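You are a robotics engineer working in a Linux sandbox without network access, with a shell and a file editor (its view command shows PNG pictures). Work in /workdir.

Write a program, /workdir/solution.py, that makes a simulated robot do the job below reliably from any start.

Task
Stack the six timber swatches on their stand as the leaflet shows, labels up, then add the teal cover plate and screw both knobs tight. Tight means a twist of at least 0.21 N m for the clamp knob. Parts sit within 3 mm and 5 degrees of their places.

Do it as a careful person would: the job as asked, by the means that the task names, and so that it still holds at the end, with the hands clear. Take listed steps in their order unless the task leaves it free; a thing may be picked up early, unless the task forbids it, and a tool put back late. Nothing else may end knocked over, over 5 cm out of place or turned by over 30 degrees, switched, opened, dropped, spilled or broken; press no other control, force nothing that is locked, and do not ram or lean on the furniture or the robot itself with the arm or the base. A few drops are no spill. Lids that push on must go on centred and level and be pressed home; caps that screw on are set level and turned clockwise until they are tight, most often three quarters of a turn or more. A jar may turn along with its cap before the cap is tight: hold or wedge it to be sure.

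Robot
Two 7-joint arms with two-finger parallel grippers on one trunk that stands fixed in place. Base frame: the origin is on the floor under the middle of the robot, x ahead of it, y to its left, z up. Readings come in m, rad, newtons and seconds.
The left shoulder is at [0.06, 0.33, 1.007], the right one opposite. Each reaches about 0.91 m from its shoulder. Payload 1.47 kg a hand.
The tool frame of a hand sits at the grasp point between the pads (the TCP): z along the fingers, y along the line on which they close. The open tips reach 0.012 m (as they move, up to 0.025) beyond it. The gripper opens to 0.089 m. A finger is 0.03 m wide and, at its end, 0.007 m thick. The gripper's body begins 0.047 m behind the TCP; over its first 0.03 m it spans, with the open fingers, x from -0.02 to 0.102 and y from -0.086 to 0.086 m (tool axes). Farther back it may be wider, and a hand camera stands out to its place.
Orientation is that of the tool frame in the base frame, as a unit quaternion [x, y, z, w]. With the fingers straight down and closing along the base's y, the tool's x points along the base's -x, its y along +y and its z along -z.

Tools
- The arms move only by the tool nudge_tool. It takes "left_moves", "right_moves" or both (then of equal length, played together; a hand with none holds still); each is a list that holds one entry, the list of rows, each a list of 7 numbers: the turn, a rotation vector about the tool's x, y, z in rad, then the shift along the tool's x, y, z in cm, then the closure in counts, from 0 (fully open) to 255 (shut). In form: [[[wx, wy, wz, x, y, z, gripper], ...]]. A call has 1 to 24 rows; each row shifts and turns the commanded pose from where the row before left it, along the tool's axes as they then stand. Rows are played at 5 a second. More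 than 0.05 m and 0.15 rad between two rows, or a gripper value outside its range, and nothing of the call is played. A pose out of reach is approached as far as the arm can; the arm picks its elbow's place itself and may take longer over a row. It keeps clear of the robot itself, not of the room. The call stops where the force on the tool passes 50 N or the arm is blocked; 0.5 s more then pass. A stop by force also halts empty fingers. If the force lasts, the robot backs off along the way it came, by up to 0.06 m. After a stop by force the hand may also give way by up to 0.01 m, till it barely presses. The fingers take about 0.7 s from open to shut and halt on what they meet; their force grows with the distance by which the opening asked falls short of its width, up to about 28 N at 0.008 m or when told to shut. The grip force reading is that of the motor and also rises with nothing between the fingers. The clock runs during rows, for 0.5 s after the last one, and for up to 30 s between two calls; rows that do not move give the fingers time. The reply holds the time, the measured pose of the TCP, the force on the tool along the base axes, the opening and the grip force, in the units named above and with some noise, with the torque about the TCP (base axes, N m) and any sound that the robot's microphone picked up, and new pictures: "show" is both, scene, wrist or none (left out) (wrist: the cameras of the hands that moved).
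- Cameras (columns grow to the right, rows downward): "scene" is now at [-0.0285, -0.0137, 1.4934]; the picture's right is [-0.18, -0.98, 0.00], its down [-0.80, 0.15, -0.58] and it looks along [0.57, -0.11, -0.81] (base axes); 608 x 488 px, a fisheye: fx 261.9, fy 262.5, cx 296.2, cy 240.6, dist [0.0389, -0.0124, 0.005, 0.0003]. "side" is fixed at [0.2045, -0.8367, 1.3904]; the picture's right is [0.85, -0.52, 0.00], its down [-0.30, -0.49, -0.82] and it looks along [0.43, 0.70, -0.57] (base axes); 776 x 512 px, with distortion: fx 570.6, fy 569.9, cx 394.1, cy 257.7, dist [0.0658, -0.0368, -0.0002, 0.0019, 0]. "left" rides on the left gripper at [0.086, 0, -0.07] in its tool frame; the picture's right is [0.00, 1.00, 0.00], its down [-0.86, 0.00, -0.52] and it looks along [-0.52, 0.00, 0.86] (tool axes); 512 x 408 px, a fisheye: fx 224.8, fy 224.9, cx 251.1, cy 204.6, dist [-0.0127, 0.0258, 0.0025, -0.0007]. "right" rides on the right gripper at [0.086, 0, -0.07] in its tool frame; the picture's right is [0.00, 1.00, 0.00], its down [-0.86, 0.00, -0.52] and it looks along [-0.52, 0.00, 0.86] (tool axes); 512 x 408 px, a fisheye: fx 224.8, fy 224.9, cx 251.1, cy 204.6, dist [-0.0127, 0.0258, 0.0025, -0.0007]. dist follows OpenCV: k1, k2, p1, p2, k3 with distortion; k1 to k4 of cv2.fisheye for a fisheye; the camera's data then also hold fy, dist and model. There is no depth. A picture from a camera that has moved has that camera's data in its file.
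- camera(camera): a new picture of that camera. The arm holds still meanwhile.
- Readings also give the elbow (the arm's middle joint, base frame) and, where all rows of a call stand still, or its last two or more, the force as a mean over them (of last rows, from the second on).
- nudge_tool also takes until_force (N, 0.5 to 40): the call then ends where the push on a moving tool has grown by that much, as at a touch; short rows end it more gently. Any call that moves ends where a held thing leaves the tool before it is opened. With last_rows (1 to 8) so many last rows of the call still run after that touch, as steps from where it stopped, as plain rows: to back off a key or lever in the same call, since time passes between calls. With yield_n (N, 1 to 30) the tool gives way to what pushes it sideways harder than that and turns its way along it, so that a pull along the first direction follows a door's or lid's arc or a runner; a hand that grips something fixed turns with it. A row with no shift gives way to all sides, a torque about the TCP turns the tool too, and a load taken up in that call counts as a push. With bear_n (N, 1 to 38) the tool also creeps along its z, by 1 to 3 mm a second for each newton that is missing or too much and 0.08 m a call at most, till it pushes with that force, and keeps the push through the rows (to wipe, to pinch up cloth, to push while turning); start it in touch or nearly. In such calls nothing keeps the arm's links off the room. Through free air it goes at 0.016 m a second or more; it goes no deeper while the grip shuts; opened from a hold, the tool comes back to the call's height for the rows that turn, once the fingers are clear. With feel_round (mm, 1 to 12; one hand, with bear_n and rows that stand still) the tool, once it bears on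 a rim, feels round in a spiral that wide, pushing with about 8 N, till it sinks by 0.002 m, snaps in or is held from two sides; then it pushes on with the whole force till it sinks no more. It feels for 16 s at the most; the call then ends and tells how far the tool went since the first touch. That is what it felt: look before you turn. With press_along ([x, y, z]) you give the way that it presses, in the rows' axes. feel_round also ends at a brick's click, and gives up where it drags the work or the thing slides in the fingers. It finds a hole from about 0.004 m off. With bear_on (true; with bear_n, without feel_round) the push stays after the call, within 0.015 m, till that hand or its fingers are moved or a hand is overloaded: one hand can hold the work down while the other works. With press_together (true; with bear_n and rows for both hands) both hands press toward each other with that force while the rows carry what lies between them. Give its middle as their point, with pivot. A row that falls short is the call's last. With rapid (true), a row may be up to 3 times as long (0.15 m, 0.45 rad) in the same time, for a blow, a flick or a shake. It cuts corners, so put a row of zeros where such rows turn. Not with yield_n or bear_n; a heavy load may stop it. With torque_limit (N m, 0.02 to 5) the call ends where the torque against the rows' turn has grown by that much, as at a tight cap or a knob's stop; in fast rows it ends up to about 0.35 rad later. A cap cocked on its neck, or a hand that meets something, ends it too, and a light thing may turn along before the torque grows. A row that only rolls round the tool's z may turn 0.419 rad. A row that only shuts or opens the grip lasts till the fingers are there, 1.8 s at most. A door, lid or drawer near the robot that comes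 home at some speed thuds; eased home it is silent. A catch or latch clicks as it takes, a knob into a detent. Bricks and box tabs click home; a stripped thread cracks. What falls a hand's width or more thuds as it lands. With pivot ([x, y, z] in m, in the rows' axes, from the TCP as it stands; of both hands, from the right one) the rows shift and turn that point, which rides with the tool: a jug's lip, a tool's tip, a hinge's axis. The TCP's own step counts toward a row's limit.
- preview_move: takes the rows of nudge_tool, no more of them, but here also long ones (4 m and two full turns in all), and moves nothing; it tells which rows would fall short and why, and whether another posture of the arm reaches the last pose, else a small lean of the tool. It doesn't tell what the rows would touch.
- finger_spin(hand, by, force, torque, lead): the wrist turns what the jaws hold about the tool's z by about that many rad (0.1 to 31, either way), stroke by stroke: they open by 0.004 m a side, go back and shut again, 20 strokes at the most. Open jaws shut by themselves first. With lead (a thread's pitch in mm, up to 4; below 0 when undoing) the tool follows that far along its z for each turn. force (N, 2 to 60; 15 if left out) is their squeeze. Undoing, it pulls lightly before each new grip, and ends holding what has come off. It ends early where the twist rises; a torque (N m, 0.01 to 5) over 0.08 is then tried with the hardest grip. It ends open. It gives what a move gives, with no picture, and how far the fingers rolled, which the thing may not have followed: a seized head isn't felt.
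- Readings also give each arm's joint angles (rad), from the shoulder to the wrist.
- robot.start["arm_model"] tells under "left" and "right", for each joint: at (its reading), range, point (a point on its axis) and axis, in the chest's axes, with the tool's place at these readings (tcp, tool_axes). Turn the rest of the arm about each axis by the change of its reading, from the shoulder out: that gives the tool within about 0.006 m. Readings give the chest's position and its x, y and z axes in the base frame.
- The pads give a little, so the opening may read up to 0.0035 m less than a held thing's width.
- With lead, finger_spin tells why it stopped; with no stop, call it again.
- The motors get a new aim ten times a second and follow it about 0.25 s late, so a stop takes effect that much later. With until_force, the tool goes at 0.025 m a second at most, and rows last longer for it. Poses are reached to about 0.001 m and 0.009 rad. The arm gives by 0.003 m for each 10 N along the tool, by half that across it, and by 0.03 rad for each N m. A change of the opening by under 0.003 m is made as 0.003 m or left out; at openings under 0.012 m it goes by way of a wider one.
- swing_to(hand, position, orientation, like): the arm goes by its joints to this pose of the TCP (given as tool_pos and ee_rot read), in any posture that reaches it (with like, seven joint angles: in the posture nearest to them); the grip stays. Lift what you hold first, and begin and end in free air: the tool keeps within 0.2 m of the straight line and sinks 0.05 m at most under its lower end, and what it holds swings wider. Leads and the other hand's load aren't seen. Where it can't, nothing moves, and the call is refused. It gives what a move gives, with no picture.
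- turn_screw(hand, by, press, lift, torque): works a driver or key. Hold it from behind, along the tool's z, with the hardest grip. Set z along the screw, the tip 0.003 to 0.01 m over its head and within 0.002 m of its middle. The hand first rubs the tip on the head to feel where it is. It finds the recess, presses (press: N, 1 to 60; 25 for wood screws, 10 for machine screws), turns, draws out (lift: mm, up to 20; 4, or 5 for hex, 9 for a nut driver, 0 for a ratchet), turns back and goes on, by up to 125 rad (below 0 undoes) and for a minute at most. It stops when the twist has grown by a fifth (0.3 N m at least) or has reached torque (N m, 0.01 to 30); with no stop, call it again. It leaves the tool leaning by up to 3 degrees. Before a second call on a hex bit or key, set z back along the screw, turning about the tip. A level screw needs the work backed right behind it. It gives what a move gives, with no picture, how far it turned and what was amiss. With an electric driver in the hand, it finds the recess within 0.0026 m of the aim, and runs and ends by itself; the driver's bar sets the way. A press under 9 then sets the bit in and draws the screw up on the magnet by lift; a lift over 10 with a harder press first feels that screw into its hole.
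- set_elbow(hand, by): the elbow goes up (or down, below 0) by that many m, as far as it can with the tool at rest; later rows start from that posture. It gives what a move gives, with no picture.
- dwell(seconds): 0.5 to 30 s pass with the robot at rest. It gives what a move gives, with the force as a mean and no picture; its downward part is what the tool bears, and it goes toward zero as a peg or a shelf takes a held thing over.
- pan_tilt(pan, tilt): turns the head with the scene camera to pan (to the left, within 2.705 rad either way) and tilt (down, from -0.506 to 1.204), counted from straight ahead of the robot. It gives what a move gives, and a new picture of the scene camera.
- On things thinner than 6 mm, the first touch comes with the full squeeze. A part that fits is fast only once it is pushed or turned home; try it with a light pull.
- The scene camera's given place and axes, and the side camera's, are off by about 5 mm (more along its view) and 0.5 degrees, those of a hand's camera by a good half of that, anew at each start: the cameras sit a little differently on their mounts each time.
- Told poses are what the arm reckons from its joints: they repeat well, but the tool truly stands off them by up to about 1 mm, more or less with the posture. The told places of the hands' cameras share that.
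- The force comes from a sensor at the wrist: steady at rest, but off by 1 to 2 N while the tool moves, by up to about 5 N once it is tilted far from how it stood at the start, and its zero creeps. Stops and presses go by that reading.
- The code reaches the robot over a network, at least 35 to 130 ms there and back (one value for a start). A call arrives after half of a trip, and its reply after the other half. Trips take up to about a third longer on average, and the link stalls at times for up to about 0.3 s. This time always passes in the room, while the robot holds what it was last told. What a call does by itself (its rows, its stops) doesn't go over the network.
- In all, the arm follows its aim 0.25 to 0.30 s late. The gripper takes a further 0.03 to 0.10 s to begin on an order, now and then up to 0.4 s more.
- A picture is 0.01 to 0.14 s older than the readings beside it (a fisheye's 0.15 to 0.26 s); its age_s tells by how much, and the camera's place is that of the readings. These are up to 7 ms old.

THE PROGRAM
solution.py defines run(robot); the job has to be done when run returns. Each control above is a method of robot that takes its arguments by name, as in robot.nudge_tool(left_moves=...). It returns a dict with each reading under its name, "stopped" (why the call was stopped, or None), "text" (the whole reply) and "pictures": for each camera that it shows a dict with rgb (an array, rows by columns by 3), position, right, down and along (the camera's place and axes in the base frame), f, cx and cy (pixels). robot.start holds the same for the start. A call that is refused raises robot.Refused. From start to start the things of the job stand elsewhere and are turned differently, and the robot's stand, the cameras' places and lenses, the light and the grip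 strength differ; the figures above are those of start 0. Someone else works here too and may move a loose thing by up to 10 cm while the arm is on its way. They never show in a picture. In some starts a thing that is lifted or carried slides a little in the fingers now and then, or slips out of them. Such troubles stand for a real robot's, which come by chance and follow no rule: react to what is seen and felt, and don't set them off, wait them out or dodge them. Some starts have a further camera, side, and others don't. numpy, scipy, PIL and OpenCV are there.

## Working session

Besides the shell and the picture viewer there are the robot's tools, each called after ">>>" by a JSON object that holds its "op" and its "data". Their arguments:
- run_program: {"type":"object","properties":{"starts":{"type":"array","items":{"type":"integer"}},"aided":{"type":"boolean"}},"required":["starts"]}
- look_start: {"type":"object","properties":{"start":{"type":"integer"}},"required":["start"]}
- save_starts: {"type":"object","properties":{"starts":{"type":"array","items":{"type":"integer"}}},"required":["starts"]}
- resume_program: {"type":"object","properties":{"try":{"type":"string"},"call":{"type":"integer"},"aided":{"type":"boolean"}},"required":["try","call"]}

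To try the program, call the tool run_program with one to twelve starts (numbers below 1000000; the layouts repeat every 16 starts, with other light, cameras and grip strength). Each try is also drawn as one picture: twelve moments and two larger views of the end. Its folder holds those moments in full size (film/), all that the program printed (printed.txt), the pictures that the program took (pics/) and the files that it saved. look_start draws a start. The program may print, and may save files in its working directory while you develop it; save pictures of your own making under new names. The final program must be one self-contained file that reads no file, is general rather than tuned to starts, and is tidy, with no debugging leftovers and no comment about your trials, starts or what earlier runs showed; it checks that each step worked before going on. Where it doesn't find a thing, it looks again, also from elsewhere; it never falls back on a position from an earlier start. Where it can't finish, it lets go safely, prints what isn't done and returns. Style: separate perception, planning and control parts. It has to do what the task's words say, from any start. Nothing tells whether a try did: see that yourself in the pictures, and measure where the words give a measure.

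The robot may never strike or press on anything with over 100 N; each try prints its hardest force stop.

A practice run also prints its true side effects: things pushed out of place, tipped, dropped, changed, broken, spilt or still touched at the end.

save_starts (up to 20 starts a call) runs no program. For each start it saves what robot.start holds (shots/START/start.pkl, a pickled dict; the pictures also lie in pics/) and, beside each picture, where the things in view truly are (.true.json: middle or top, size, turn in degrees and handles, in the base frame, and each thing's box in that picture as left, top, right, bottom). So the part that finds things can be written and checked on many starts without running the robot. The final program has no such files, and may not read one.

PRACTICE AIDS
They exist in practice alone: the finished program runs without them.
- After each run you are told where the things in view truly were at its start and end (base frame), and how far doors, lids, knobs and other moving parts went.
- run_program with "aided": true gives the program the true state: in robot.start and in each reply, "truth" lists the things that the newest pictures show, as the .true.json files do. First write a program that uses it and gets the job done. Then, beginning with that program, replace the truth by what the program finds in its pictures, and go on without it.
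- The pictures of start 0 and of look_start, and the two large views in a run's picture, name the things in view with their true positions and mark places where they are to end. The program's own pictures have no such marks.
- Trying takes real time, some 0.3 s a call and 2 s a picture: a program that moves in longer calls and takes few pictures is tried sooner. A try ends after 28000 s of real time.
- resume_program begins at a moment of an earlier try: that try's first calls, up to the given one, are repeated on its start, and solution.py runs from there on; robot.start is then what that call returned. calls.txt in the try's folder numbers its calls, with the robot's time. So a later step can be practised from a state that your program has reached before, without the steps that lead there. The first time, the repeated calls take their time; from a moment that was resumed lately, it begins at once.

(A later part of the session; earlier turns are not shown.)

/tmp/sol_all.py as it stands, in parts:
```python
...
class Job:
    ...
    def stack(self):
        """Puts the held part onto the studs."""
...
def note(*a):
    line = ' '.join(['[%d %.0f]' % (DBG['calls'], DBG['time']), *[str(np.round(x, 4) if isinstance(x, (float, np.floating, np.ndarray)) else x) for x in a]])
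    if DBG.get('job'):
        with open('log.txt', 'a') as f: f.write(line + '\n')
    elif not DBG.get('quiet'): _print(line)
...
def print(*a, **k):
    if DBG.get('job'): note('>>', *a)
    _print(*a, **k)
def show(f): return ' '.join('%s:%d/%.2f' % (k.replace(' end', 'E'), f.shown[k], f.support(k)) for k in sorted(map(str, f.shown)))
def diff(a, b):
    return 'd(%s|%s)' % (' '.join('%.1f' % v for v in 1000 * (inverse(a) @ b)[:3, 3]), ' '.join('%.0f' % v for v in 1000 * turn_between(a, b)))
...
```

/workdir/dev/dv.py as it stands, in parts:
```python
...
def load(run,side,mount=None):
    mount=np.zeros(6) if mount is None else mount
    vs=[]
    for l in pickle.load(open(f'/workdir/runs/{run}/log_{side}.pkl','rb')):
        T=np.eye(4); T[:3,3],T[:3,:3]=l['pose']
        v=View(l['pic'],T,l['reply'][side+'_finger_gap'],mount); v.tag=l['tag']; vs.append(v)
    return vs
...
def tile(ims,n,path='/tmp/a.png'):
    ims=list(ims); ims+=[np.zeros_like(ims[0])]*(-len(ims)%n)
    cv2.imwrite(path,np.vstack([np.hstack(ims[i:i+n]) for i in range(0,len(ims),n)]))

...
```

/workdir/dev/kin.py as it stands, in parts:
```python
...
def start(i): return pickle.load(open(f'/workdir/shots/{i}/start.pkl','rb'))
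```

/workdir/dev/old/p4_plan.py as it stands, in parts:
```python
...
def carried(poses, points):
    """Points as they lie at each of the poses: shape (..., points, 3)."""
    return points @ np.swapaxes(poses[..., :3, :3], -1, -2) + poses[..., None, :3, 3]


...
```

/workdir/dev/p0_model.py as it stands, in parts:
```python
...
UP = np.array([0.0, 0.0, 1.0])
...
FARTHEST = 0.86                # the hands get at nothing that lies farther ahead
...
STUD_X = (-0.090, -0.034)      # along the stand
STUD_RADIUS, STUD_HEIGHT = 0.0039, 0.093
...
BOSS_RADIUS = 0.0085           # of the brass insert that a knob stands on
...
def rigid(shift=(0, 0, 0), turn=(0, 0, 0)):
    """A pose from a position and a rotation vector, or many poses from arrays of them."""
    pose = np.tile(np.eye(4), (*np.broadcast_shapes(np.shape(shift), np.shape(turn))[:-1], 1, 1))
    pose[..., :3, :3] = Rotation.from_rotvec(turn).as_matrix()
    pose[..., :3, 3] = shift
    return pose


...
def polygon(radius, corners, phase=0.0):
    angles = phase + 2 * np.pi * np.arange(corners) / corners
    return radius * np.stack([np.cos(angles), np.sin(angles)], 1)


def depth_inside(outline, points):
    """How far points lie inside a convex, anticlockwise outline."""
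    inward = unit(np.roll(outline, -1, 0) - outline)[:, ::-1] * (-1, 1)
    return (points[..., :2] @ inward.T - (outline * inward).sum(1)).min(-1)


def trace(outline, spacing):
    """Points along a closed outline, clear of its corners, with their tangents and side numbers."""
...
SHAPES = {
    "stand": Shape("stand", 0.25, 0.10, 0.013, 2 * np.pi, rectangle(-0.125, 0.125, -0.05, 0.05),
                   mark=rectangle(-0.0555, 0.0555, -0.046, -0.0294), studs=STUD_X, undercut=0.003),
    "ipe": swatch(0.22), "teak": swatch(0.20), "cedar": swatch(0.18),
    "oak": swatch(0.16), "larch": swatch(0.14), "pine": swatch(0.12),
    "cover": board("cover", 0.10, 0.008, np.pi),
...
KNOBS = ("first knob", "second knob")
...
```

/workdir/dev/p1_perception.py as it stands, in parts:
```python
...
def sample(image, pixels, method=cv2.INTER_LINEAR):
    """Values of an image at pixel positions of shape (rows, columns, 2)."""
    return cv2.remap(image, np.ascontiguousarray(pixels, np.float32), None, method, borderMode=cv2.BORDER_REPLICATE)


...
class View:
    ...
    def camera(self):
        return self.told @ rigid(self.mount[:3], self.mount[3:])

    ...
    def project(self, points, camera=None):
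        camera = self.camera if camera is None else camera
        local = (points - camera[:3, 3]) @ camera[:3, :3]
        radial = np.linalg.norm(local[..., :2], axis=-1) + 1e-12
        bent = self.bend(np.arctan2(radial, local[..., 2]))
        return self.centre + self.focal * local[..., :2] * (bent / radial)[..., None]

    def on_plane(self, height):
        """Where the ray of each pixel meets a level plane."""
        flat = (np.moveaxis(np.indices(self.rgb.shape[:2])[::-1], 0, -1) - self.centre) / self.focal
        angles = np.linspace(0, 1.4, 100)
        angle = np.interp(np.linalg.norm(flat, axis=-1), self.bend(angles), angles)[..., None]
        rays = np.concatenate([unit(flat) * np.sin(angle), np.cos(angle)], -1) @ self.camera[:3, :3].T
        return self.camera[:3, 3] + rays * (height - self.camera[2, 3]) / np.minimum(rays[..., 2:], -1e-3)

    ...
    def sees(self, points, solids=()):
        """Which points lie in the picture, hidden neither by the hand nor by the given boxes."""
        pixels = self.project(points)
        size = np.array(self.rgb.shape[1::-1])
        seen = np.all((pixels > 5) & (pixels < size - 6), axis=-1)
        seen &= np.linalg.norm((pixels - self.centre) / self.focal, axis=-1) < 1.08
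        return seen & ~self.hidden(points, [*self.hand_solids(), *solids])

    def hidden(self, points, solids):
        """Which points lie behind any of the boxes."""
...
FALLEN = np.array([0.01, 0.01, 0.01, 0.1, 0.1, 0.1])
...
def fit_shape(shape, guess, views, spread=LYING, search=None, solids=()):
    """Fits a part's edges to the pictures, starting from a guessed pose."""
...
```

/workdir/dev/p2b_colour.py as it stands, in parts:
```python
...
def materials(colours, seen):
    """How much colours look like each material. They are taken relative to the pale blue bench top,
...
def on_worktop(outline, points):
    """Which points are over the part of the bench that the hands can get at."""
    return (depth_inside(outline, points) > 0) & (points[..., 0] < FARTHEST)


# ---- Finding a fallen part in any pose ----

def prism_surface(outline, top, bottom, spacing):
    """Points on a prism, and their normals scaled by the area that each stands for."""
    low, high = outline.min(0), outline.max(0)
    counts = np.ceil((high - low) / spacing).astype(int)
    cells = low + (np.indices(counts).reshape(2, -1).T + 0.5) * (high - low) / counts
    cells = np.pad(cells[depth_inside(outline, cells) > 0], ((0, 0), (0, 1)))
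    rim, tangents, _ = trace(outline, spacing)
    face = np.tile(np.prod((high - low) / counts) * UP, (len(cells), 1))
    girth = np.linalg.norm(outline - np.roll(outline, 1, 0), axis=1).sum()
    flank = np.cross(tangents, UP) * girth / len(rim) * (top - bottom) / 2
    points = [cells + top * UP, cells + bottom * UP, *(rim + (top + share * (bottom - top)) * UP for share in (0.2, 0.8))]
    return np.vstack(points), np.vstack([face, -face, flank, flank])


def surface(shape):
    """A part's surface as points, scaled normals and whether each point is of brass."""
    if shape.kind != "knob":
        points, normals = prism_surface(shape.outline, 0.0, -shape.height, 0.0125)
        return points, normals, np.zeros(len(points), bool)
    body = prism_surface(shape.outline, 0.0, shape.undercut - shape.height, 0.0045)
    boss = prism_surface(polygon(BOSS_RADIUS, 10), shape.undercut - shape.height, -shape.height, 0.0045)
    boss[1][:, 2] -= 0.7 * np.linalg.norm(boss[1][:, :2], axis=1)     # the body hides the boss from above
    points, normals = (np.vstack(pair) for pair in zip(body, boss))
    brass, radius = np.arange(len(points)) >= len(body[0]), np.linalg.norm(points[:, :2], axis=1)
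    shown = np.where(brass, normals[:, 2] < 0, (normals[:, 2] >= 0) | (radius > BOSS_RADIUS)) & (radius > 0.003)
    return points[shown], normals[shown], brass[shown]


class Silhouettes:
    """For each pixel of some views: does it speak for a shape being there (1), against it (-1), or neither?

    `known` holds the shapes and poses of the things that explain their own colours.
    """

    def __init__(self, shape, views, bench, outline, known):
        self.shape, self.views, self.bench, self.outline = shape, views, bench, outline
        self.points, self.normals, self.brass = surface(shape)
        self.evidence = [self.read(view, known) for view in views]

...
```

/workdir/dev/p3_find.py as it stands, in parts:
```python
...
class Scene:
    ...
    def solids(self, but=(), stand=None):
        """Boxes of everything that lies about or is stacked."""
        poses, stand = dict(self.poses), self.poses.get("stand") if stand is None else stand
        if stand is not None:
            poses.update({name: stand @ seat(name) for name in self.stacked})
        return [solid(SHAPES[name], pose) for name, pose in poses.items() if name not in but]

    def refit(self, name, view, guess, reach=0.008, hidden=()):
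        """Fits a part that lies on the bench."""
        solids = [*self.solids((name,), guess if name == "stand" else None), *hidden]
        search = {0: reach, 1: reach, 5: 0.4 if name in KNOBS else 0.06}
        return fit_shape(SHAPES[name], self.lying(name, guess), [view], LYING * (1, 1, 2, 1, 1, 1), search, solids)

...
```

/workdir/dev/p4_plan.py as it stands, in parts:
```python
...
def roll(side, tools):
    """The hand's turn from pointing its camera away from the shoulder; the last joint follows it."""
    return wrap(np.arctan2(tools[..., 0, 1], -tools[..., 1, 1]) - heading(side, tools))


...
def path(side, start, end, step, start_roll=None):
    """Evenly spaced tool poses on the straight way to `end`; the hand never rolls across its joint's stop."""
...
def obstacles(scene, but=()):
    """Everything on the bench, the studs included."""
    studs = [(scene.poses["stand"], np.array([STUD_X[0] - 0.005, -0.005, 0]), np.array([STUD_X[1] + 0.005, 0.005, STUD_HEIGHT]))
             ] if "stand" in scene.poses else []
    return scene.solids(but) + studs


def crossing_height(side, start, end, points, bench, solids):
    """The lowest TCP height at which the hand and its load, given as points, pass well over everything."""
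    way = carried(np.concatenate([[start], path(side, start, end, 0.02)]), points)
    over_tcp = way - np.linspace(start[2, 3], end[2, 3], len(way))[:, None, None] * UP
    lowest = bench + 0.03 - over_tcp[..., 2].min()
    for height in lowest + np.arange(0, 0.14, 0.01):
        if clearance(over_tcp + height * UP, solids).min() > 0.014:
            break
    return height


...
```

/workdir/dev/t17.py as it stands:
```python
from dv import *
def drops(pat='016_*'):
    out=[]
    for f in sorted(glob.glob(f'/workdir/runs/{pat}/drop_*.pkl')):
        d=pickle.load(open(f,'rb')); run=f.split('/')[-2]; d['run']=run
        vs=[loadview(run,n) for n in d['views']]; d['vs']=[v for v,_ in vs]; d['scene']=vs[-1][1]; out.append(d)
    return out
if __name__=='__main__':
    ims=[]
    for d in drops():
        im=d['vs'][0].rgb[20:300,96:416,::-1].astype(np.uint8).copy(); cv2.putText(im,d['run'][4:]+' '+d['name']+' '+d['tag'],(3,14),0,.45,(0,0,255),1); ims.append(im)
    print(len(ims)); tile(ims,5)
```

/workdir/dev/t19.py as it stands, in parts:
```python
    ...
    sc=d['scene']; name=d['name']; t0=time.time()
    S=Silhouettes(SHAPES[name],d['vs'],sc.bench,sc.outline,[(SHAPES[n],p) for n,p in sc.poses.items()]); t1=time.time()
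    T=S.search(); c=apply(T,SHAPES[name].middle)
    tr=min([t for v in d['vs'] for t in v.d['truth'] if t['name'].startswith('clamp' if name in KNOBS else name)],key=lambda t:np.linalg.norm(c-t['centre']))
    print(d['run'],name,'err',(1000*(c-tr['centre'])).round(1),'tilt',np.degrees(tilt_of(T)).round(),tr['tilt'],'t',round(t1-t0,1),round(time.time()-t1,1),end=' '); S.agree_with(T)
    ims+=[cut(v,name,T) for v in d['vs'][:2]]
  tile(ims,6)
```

View /tmp/a.png

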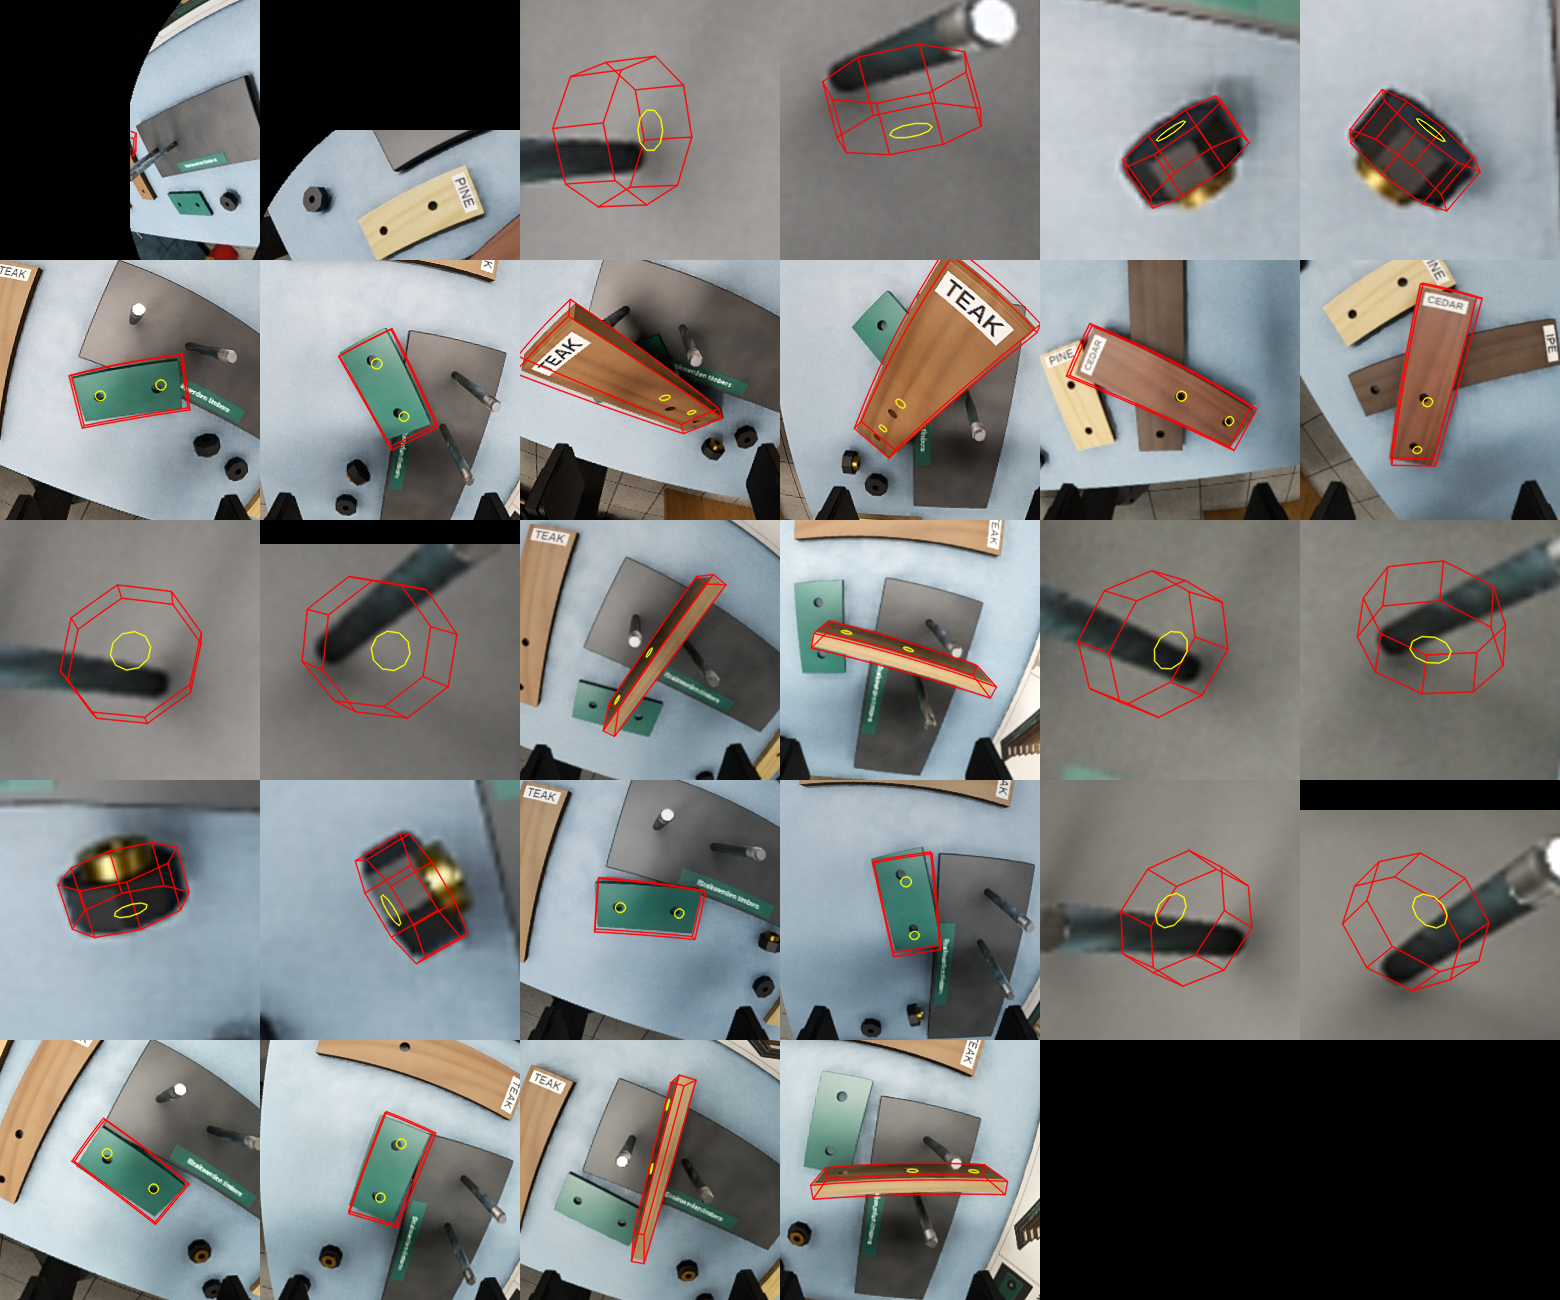

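```bash
cd /workdir/dev; python - <<'E'
s=open('p2b_colour.py').read()
a=s.index('# ---- Finding a fallen part')
s=s[:a]+'''# ---- Finding a fallen part in any pose ----

def prism_surface(outline, top, bottom, spacing):
    """Points on a prism, and their normals scaled by the area that each stands for."""
    rim, tangents, _ = trace(outline, spacing)
    girth = np.linalg.norm(outline - np.roll(outline, 1, 0), axis=1).sum()
    reach = int(outline.max() / spacing)
    cells = np.mgrid[-reach:reach + 1, -reach:reach + 1, 0:1].reshape(3, -1).T * spacing
    cells = cells[depth_inside(outline, cells) > spacing / 3]
    face = np.vstack([cells, rim])
    areas = np.repeat([spacing ** 2, girth / len(rim) * spacing / 2], [len(cells), len(rim)])[:, None]
    flank = np.cross(tangents, UP) * girth / len(rim) * (top - bottom) / 2
    return (np.vstack([face + top * UP, face + bottom * UP, rim + top * UP, rim + bottom * UP]),
            np.vstack([areas * UP, -areas * UP, flank, flank]))


def surface(shape):
    """A part's surface as points, scaled normals and whether each point is of brass."""
    if shape.kind != "knob":
        points, normals = prism_surface(shape.outline, 0.0, -shape.height, 0.0125)
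        return points, normals, np.zeros(len(points), bool)
    body = prism_surface(shape.outline, 0.0, shape.undercut - shape.height, 0.0045)
    boss = prism_surface(polygon(BOSS_RADIUS - 0.001, 10), shape.undercut - shape.height, 0.001 - shape.height, 0.0045)
    boss[1][:, 2] -= 0.7 * np.linalg.norm(boss[1][:, :2], axis=1)     # the body hides the boss from above
    points, normals = (np.vstack(pair) for pair in zip(body, boss))
    brass, radius = np.arange(len(points)) >= len(body[0]), np.linalg.norm(points[:, :2], axis=1)
    shown = np.where(brass, normals[:, 2] < 0, (normals[:, 2] >= 0) | (radius > BOSS_RADIUS)) & (radius > 0.003)
    return points[shown], normals[shown], brass[shown]


class Silhouettes:
    """For each pixel of some views: does it speak for a part being there (1), against it (-1), or neither?

    `explained` gives, for each material, the boxes of the known things that have its colour.
    """

    def __init__(self, shape, views, bench, outline, explained):
        self.shape, self.views, self.bench, self.outline = shape, views, bench, outline
        self.points, self.normals, self.brass = surface(shape)
        self.evidence = [self.read(view, explained) for view in views]

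    def read(self, view, explained):
        """Evidence for the part's own colour and for brass, which has the colour of wood."""
        ground = view.on_plane(self.bench)
        seen = view.sees(ground)
        share = materials(cv2.GaussianBlur(view.rgb, (0, 0), 0.6), seen)
        counts = {kind: (depth_inside(self.outline, ground) > 0) & ~view.hidden(ground, explained[kind])
                  for kind in (self.shape.kind, "swatch")}
        if self.shape.kind == "knob":      # on the grey plate, only black counts
            counts["knob"] &= (share["black"] > 0.5) | ~view.hidden(ground, explained["stand"])
        layers = [np.minimum(2 * share[kind] - 1, counts[kind]) * seen for kind in (self.shape.kind, "swatch")]
        return np.stack(layers, -1).astype(np.float32)

    def votes(self, poses):
        """The evidence at each point of the part in each view, and the share of the pictures that it stands for."""
        points, normals = carried(poses, self.points), self.normals @ np.swapaxes(poses[:, :3, :3], 1, 2)
        votes, weights = [], []
        for view, evidence in zip(self.views, self.evidence):
            sight = view.camera[:3, 3] - points
            values = sample(evidence, view.project(points))
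            votes.append(np.where(self.brass, values[..., 1], values[..., 0]))
            weights.append(np.maximum((sight * normals).sum(-1), 0) / np.linalg.norm(sight, axis=-1) ** 3)
        return np.hstack(votes), np.hstack(weights)

    def agree_with(self, pose):
        votes, weights = self.votes(pose[None])
        in_favour, against = (np.average(np.maximum(sign * votes, 0), weights=weights) for sign in (1, -1))
        note("agree", in_favour, against) #dbg
        return in_favour > 0.3 and against < 0.3

    def likely_places(self, count):
        """The places over the bench where the views agree best on the part's colour."""
        step = self.shape.width / 5
        places = np.mgrid[0.4:FARTHEST:step, -0.75:0.55:step, self.bench + 0.007:self.bench + 0.11:step]
        places = np.moveaxis(places, 0, -1).reshape(-1, places.shape[-1], 3)
        places = places[on_worktop(self.outline, places[:, 0])]
        colour = sum(sample(cv2.GaussianBlur(evidence.max(-1) if self.brass.any() else evidence[..., 0], (0, 0), 3),
                            view.project(places)) for view, evidence in zip(self.views, self.evidence))
        return places.reshape(-1, 3)[np.argsort(-colour.ravel())[:count]]

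    def search(self):
        """The pose with most evidence, bred from random ones; some offspring are turned by right angles."""
        shape, random, count = self.shape, np.random.default_rng(0), 1200
        poses = rigid(random.choice(self.likely_places(120), 3 * count), Rotation.random(3 * count, random).as_rotvec())
        centring = rigid(-shape.middle)
        for scale in np.geomspace(1, 0.04, 30):
            poses[:, 2, 3] += np.maximum(self.bench - carried(poses @ centring, shape.rims)[..., 2].min(1), 0)
            votes, weights = self.votes(poses @ centring)
            best = poses[np.argsort(-(votes * weights).sum(1))[:count // 12]]
            shifts, turns = random.normal(size=(2, count, 3)) * scale * shape.width / 5
            turns /= np.array([shape.width, shape.length, shape.length]) / 2
            turns[::6] = np.pi / 2 * random.integers(1, 4, (count // 6, 1)) * random.choice(np.eye(3), count // 6)
            poses = np.vstack([best, random.choice(best, count) @ rigid(shifts, turns)])
        return best[0] @ centring


def fit_fallen(shape, guess, views, solids):
    """Fits the edges of a board that may lie either way round and either way up."""
    ways = [np.zeros(3), np.pi * UP, (np.pi, 0, 0), (0, np.pi, 0)]
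    guesses = [guess @ rigid(shape.middle, turn) @ rigid(-shape.middle) for turn in ways]
    if shape.kind == "cover":
        guesses = [min(guesses, key=tilt_of)]
    fits = []
    for pose in guesses:
        for search in ({2: 0.005, 3: 0.15, 4: 0.05}, {0: 0.004, 1: 0.003, 2: 0.003}):
            fit = fit_shape(shape, pose, views, FALLEN, search, solids)
            pose = fit.pose
        fits.append(fit)
    return max(fits, key=lambda fit: sum(fit.matched.values()) - 0.5 * fit.count())


'''
open('p2b_colour.py','w').write(s)
s=open('p3_find.py').read()
s=s.replace('''    def refit(self''','''    def studs(self):
        """A box round both studs, if it is known where they are."""
        low, high = np.array([STUD_X[0] - 0.005, -0.005, 0]), np.array([STUD_X[1] + 0.005, 0.005, STUD_HEIGHT])
        return [(self.poses["stand"], low, high)] if "stand" in self.poses else []

    def silhouettes(self, name, views):
        """What the views say of a part, once all else that is known is taken into account."""
        explained = {kind: self.solids([name, *(other for other in SHAPES if SHAPES[other].kind != kind)])
                     for kind in ("stand", "swatch", "cover", "knob")}
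        explained["knob"] += self.studs()
        if "stand" in self.poses:
            mark = np.pad(SHAPES["stand"].mark, ((0, 0), (0, 1)))
            explained["cover"].append((self.poses["stand"], mark.min(0) - 0.002, mark.max(0) + 0.002))
        return Silhouettes(SHAPES[name], views, self.bench, self.outline, explained)

    def refit(self''',1)
open('p3_find.py','w').write(s)
s=open('p4_plan.py').read()
a=s.index('    studs = [(scene.poses'); b=s.index('def crossing_height')
s=s[:a]+'    return scene.solids(but) + scene.studs()\n\n\n'+s[b:]
open('p4_plan.py','w').write(s)
s=open('t19.py').read()
s=s.replace("S=Silhouettes(SHAPES[name],d['vs'],sc.bench,sc.outline,[(SHAPES[n],p) for n,p in sc.poses.items()])","S=sc.silhouettes(name,d['vs'])")
s=s.replace("T=S.search(); c=","T=S.search()\n    if name not in KNOBS:\n        f=fit_fallen(SHAPES[name],T,d['vs'],sc.solids()); print('   ',diff(T,f.pose),show(f)); T=f.pose\n    c=")
open('t19.py','w').write(s)
E
python t19.py; python - <<'E'
import sys; sys.path.insert(0,'/workdir/dev')
from t17 import *
d=drops()[0]; sc=d['scene']; S=sc.silhouettes('cedar',d['vs']); print(sc.outline, sc.poses.keys())
tile([cv2.cvtColor(((e[...,0]+1)*127).astype(np.uint8),cv2.COLOR_GRAY2BGR) for e in S.evidence]+[v.rgb[...,::-1].astype(np.uint8) for v in d['vs']],3,'/tmp/b.png')
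E
```

```text
    d(-2.0 0.6 -15.2|-20 -3103 -55) hole:96/1.00 holeE:30/1.00 mark:33/1.00 side:144/0.98
016_start0 cedar err [ 0.3 -0.9  0.4] tilt 1.0 0 t 1.1 3.2 [0 0] agree 0.1218 0.0809
016_start0 first knob err [ 2.2 -1.   3.8] tilt 169.0 180 t 1.0 1.8 [0 0] agree 0.6269 0.2603
016_start1 first knob err [ 0.4 -1.5  3.1] tilt 80.0 90 t 1.0 1.7 [0 0] agree 0.6549 0.219
    d(-1.0 -0.0 -6.7|3057 -8 1) hole:96/1.00 holeE:30/1.00 labelE:20/0.90 side:64/0.97
016_start1 cover err [0.2 0.  0.5] tilt 11.0 12 t 0.9 1.8 [0 0] agree 0.812 0.0019
    d(3.6 1.5 -1.4|56 -13 -17) hole:96/1.00 holeE:30/1.00 labelE:41/0.93 mark:33/0.88 side:320/0.94
016_start1 teak err [-0.   0.1  1.1] tilt 37.0 37 t 1.0 3.6 [0 0] agree 0.7866 0.1406
    d(1.5 -0.4 4.9|133 27 -1) hole:96/1.00 holeE:30/1.00 mark:33/1.00 side:144/0.99
016_start10 cedar err [-0.8 -1.3 -0.4] tilt 0.0 0 t 1.0 3.2 [0 0] agree 0.4467 0.0734
016_start10 first knob err [  37.4 -116.8   16. ] tilt 120.0 90 t 0.9 1.7 [0 0] agree 0.259 0.2319
    d(-1.9 3.8 -12.7|-3120 -7 -2) hole:32/0.71 holeE:30/0.97 labelE:10/1.00 mark:11/0.20 side:222/0.98
016_start10 oak err [-0.7 -1.2 -1.7] tilt 90.0 90 t 1.0 3.0 [0 0] agree 0.8483 0.0757
016_start5 first knob err [2.3 0.2 5.1] tilt 163.0 180 t 0.9 1.7 [0 0] agree 0.643 0.2426
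016_start6 first knob err [ 1.1 -1.1  4.2] tilt 60.0 90 t 0.9 1.7 [0 0] agree 0.6592 0.2446
    d(0.4 0.3 0.5|0 4 4) hole:96/0.99 holeE:30/0.70 labelE:30/1.00 side:60/1.00
016_start6 cover err [-0.1  0.2  0.9] tilt 11.0 12 t 0.8 1.9 [0 0] agree 0.9181 0.0022
016_start8 first knob err [ 3.  -2.1  3.6] tilt 167.0 180 t 0.9 1.7 [0 0] agree 0.5667 0.2828
    d(-4.4 -2.7 -6.5|-189 -4 7) hole:96/0.97 holeE:30/0.70 labelE:30/1.00 side:80/1.00
016_start8 cover err [ 0.4 -0.5  0.3] tilt 12.0 13 t 0.8 1.8 [0 0] agree 0.8964 0.0096
    d(3.4 2.4 -11.7|6 -3140 29) hole:32/0.78 holeE:30/1.00 labelE:20/1.00 side:222/0.99
016_start8 oak err [ 0.9 -1.4  0.9] tilt 90.0 90 t 0.9 2.9 [0 0] agree 0.8351 0.0933
[[ 0.968  0.434]
 [ 0.959  0.449]
 [ 0.947  0.467]
 [ 0.941  0.473]
 [ 0.662  0.476]
 [ 0.527  0.476]
 [ 0.521  0.473]
 [ 0.509  0.344]
 [ 0.509  0.302]
 [ 0.512 -0.685]
 [ 0.515 -0.694]
 [ 0.878 -0.697]
 [ 0.959 -0.697]
 [ 0.968  0.422]] dict_keys(['stand', 'ipe', 'teak', 'oak', 'larch', 'pine', 'cover', 'first knob', 'second knob'])
```

View /tmp/b.png

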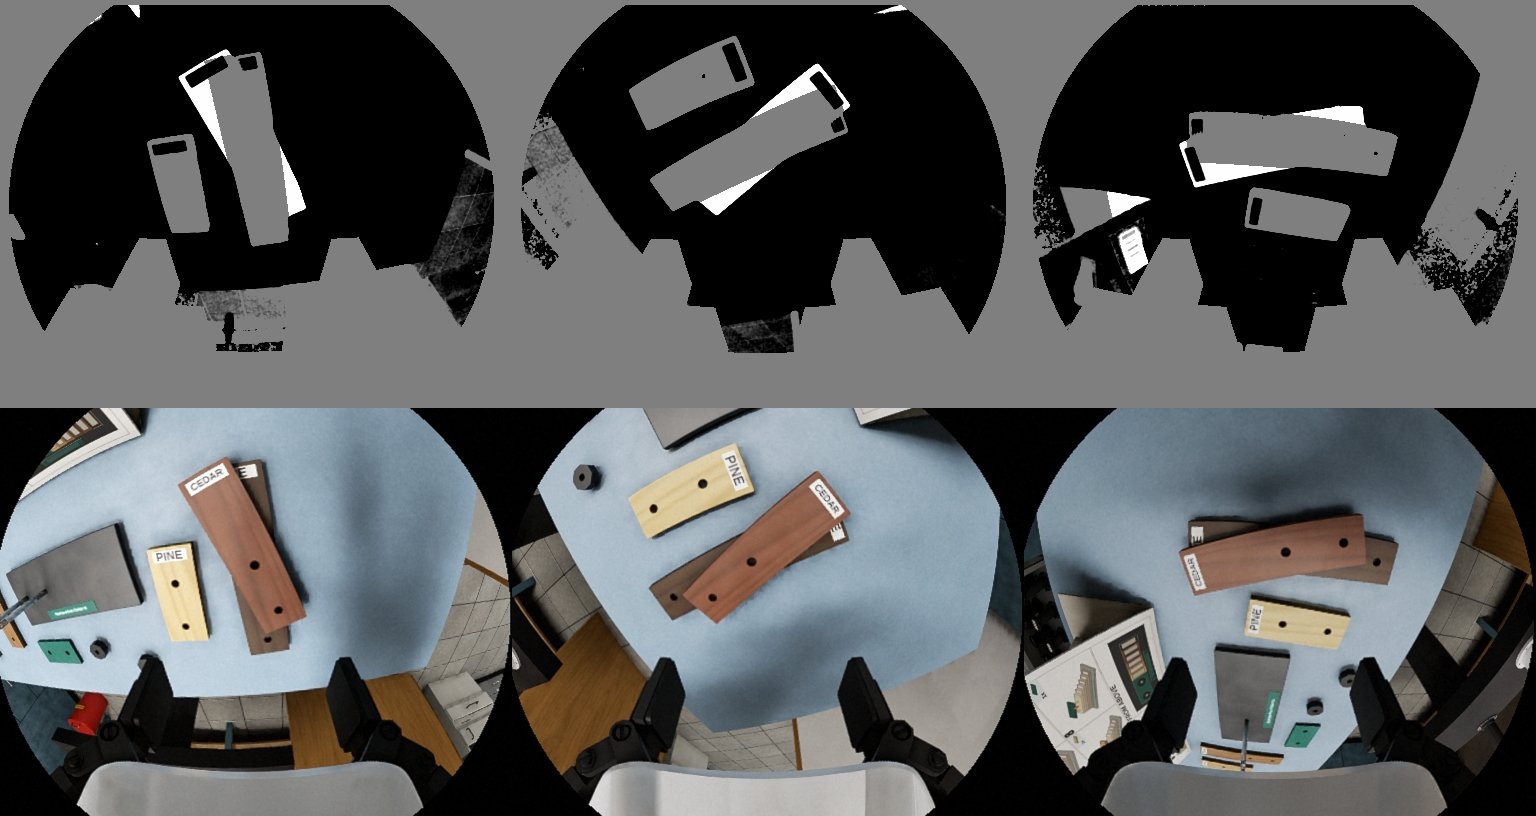

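```bash
cd /workdir/dev; python - <<'E'
s=open('p2b_colour.py').read()
s=s.replace("body = prism_surface(shape.outline, 0.0, shape.undercut - shape.height, 0.0045)","body = prism_surface(0.91 * shape.outline, -0.001, shape.undercut - shape.height + 0.001, 0.0045)    # blur thins dark things")
a=s.index('    def search(self):'); b=s.index('def fit_fallen')
s=s[:a]+'''    def search(self):
        """The pose with most evidence, bred from random ones. A knob always rests on one of its faces."""
        shape, random, count = self.shape, np.random.default_rng(0), 1200
        square = rigid(turn=Rotation.create_group("O").as_rotvec())
        poses = rigid(random.choice(self.likely_places(120), 3 * count), random.uniform(0, 2 * np.pi, (3 * count, 1)) * UP)
        poses, centring = poses @ random.choice(square, 3 * count), rigid(-shape.middle)
        for scale in np.geomspace(1, 0.04, 30):
            poses[:, 2, 3] += np.maximum(self.bench - carried(poses @ centring, shape.rims)[..., 2].min(1), 0)
            votes, weights = self.votes(poses @ centring)
            best = poses[np.argsort(-(votes * weights).sum(1))[:count // 12]]
            parents = random.choice(best, count)
            shifts, turns = random.normal(size=(2, count, 3)) * scale * shape.width / 5
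            turns /= np.array([shape.width, shape.length, shape.length]) / 2
            children = parents @ rigid(shifts, turns[:, :1] * parents[:, 2, :3] if shape.kind == "knob" else turns)
            children[::6] = children[::6] @ random.choice(square, count // 6)
            poses = np.vstack([best, children])
        return best[0] @ centring


'''+s[b:]
open('p2b_colour.py','w').write(s)
E
python t19.py
```

```text
    d(-1.9 0.6 -14.9|-19 -3115 -60) hole:96/1.00 holeE:30/1.00 mark:33/1.00 side:144/0.98
016_start0 cedar err [ 0.3 -0.9  0.4] tilt 1.0 0 t 1.1 3.0 [0 0] agree 0.1219 0.0808
016_start0 first knob err [1.  0.5 2.4] tilt 180.0 180 t 0.9 1.6 [0 0] agree 0.6202 0.2384
016_start1 first knob err [ 0.7 -0.6  1.3] tilt 90.0 90 t 0.9 1.6 [0 0] agree 0.7123 0.1714
    d(0.9 -0.1 -6.6|-3063 11 5) hole:96/1.00 holeE:20/0.90 labelE:30/1.00 side:61/0.98
016_start1 cover err [ 0.2 -0.   0.5] tilt 11.0 12 t 0.8 1.7 [0 0] agree 0.8132 0.0016
    d(3.7 1.7 -1.4|74 -20 -23) hole:96/1.00 holeE:30/1.00 labelE:41/0.93 mark:33/0.88 side:320/0.93
016_start1 teak err [0.  0.1 1.1] tilt 37.0 37 t 0.9 3.5 [0 0] agree 0.7866 0.1404
    d(1.4 -0.3 4.5|114 31 1) hole:96/1.00 holeE:30/1.00 mark:33/1.00 side:144/0.99
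016_start10 cedar err [-0.8 -1.3 -0.4] tilt 0.0 0 t 1.0 2.9 [0 0] agree 0.4467 0.0733
016_start10 first knob err [132.8  -3.7   3.9] tilt 90.0 90 t 0.9 1.6 [0 0] agree 0.3917 0.3296
    d(-1.2 3.1 0.6|1 27 3131) hole:32/0.71 holeE:30/0.97 labelE:10/1.00 mark:11/0.20 side:222/0.98
016_start10 oak err [-0.7 -1.2 -1.7] tilt 90.0 90 t 0.9 2.8 [0 0] agree 0.8482 0.0756
016_start5 first knob err [ 1.8 -0.6  6. ] tilt 180.0 180 t 0.9 1.6 [0 0] agree 0.6351 0.2267
016_start6 first knob err [-0.2 -1.3  0.8] tilt 90.0 90 t 0.9 1.6 [0 0] agree 0.6404 0.2253
    d(-0.4 0.2 -8.4|3140 -4 -7) hole:96/0.99 holeE:30/1.00 labelE:30/0.70 side:60/1.00
016_start6 cover err [-0.1  0.2  0.9] tilt 11.0 12 t 0.8 1.8 [0 0] agree 0.918 0.0022
016_start8 first knob err [ 2.1 -0.2  2.6] tilt 180.0 180 t 0.9 1.6 [0 0] agree 0.5667 0.2658
    d(4.4 2.6 -6.6|182 -2 5) hole:96/0.97 holeE:30/1.00 labelE:30/0.70 side:80/1.00
016_start8 cover err [ 0.4 -0.5  0.3] tilt 12.0 13 t 0.8 1.7 [0 0] agree 0.8964 0.0096
    d(-2.9 -3.0 -11.7|-3129 2 -8) hole:32/0.78 holeE:30/1.00 labelE:20/1.00 side:222/0.99
016_start8 oak err [ 0.9 -1.4  0.9] tilt 90.0 90 t 0.9 2.8 [0 0] agree 0.835 0.0933
```

View /tmp/a.png

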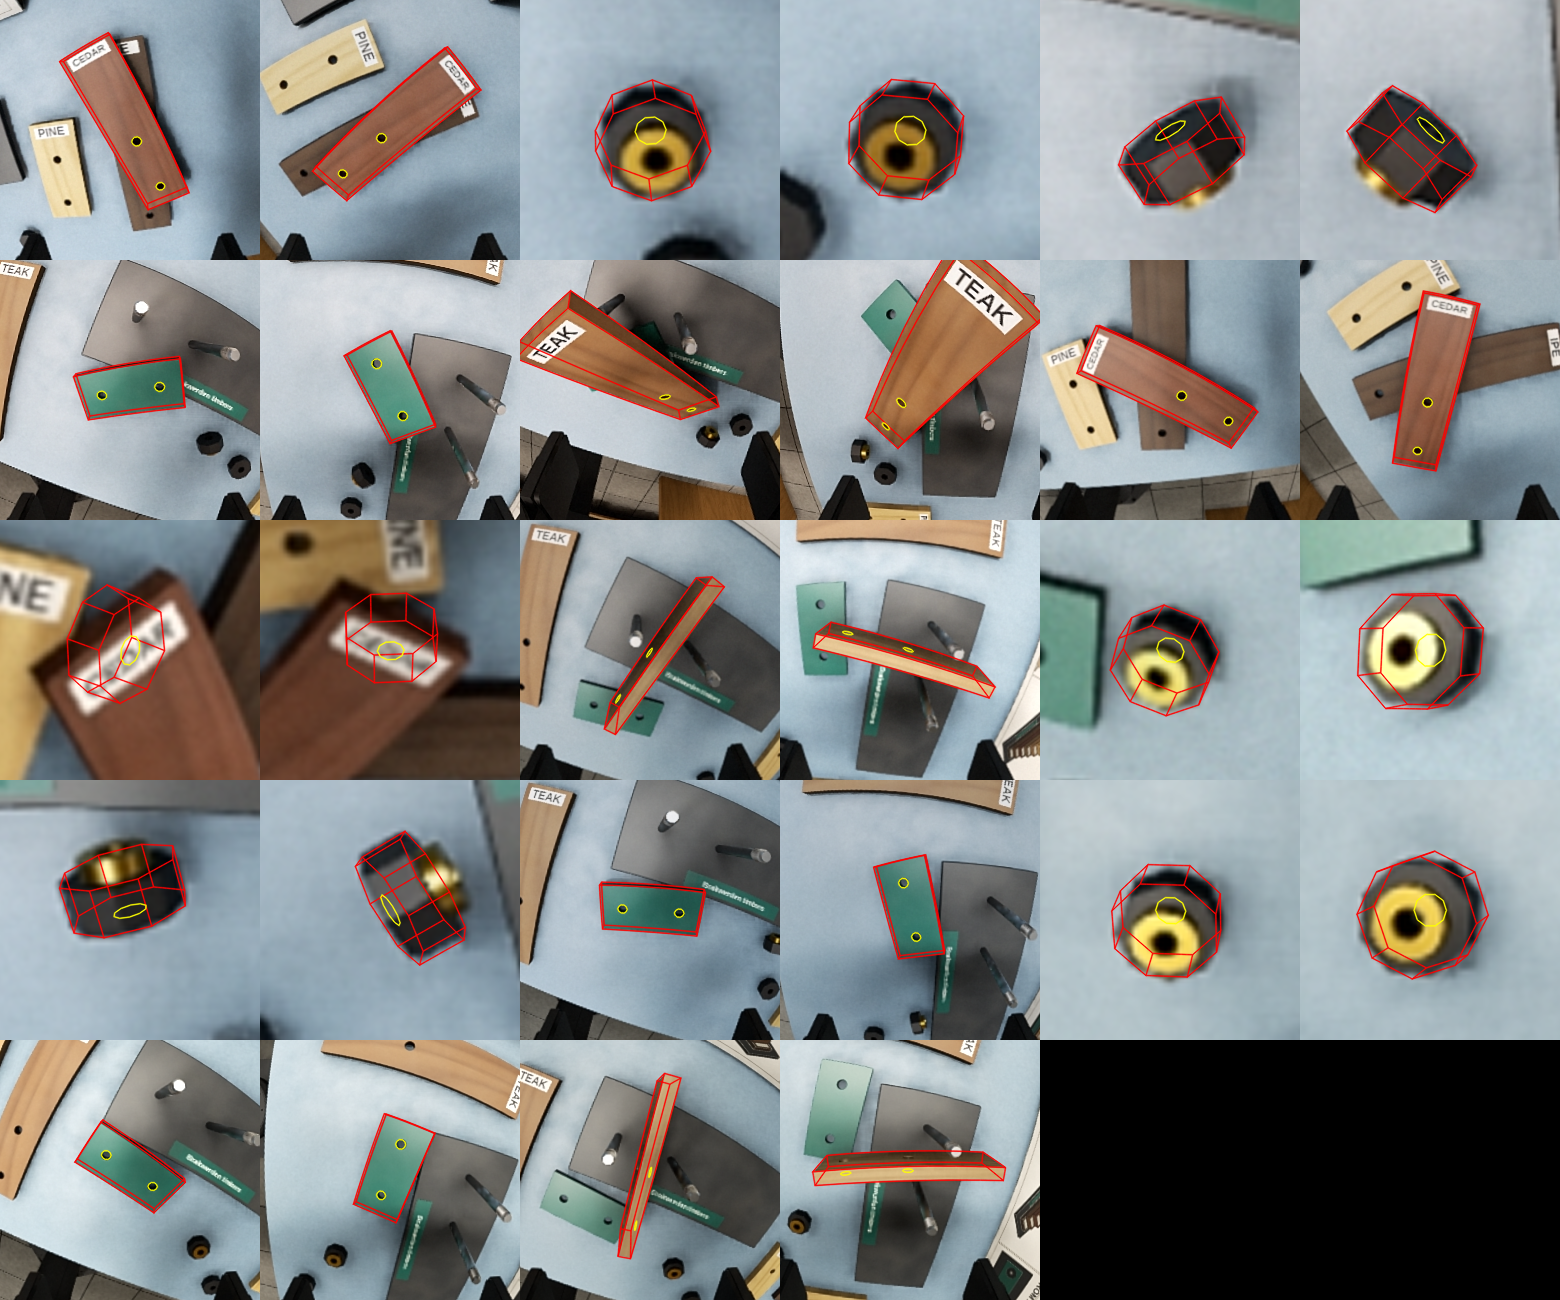

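```bash
cd /workdir/dev; python - <<'E'
import pickle, numpy as np
s=pickle.load(open('/workdir/shots/0/start.pkl','rb'))
m=s['arm_model']['right']
for k,v in m.items():
    if isinstance(v,list) and isinstance(v[0],dict):
        for j in v: print(j)
    else: print(k,v)
E
cat kin.py; sed -n 1,60p t7.py
```

```text
at [1.42558, -0.47002, -0.85992, 2.13314, -0.36076, 1.34286, -2.43281]
range [[-3.05433, 3.05433], [-2.02458, 2.05949], [-3.05433, 3.05433], [-0.05236, 3.15905], [-3.05433, 3.05433], [-1.65806, 3.10669], [-3.05433, 3.05433]]
point [[0.06, -0.33, 0.0], [0.06, -0.33, 0.0], [0.0408, -0.4613, 0.2612], [0.0846, -0.4369, 0.2767], [0.3684, -0.2301, 0.2702], [0.3684, -0.2301, 0.2702], [0.4262, -0.1807, 0.1733]]
axis [[0.0, 0.0, 1.0], [-0.9895, 0.1447, 0.0], [-0.0655, -0.4482, 0.8915], [-0.5479, 0.7629, 0.3433], [0.7405, 0.6332, -0.2254], [-0.65, 0.7599, -0.0006], [0.0009, -0.0001, -1.0]]
slides [False, False, False, False, False, False, False]
tcp [0.4264, -0.1807, 0.0235]
tool_axes [[-1.0, 0.0012, -0.0009], [0.0012, 1.0, -0.0001], [0.0009, -0.0001, -1.0]]
import pickle, json, glob, numpy as np
from scipy.spatial.transform import Rotation as Rot
def truth(i):
    th={}
    for f in glob.glob(f'/workdir/shots/{i}/pics/*.true.json'):
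        for t in json.load(open(f))['things']:
            th[(t['name'],tuple(t['centre']))]=t
    return [th[k] for k in sorted(th)]
def start(i): return pickle.load(open(f'/workdir/shots/{i}/start.pkl','rb'))
from dv import *
import time
def draw(sc,swept=()):
    im=np.full((600,1200,3),255,np.uint8)
    P=lambda p: np.round(np.stack([(0.5-p[:,1])*1000,(1.0-p[:,0])*1000],1)).astype(np.int32)
    cv2.polylines(im,[P(sc.outline)],True,(200,150,0),1)
    for T in swept: cv2.polylines(im,[P(apply(T,np.c_[SHAPES['stand'].outline,np.zeros(4)]))],True,(200,200,200),1)
    for n,T in sc.poses.items():
        o=SHAPES[n].outline; cv2.polylines(im,[P(apply(T,np.c_[o,np.zeros(len(o))]))],True,(0,0,0),2); cv2.putText(im,n[:5],tuple(P(T[None,:3,3])[0]),0,.5,(0,0,255))
    return im
ims=[]
for s in range(16):
    sc=Scene(); sc.poses=truth(s); sc.outline=rectangle(.515,.96,-.7,.475); t0=time.time(); out=[]
    shift,swept=plan_drag(sc); home=sc.poses['stand']
    for n in in_the_way(sc,swept):
        p=plan_move(sc,n,swept)
        if p is None: out.append(n+' NONE'); continue
        out.append('%s>%s%.0f'%(n[:3],p[0][0],np.degrees(tilt_of(p[1])))); sc.poses[n]=p[2]
    sc.poses['stand']=dragged(sc.poses['stand'],unit(shift),np.linalg.norm(shift),.6)[-1]
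    ims.append(cv2.resize(draw(sc,swept),None,fx=.4,fy=.4,interpolation=cv2.INTER_AREA)); out.append('|')
    for n in LAYERS+KNOBS:
        if plan_stacking_grip(sc,n) is None:
            p=plan_move(sc,n,[sc.poses['stand']])
            if p is None: out.append(n+' NONE')
            else:
                out.append('%s>%s%.0f,%.0f(%.2f %.2f %.0f)'%(n[:3],p[0][0],np.degrees(tilt_of(p[1])),1000*apply(p[1],(0,0,.023))[0],*p[2][:2,3],np.degrees(yaw_of(p[2])))); sc.poses[n]=p[2]
                assert plan_stacking_grip(sc,n) is not None
        del sc.poses[n]; sc.stacked.append(n)
    g,goal=plan_return(sc.poses['stand'],home)
    print(s,'%.1fs'%(time.time()-t0),shift[:2].round(3),' '.join(out),'ret %.0f'%(1000*distance(goal,home)))
tile(ims,4)
```

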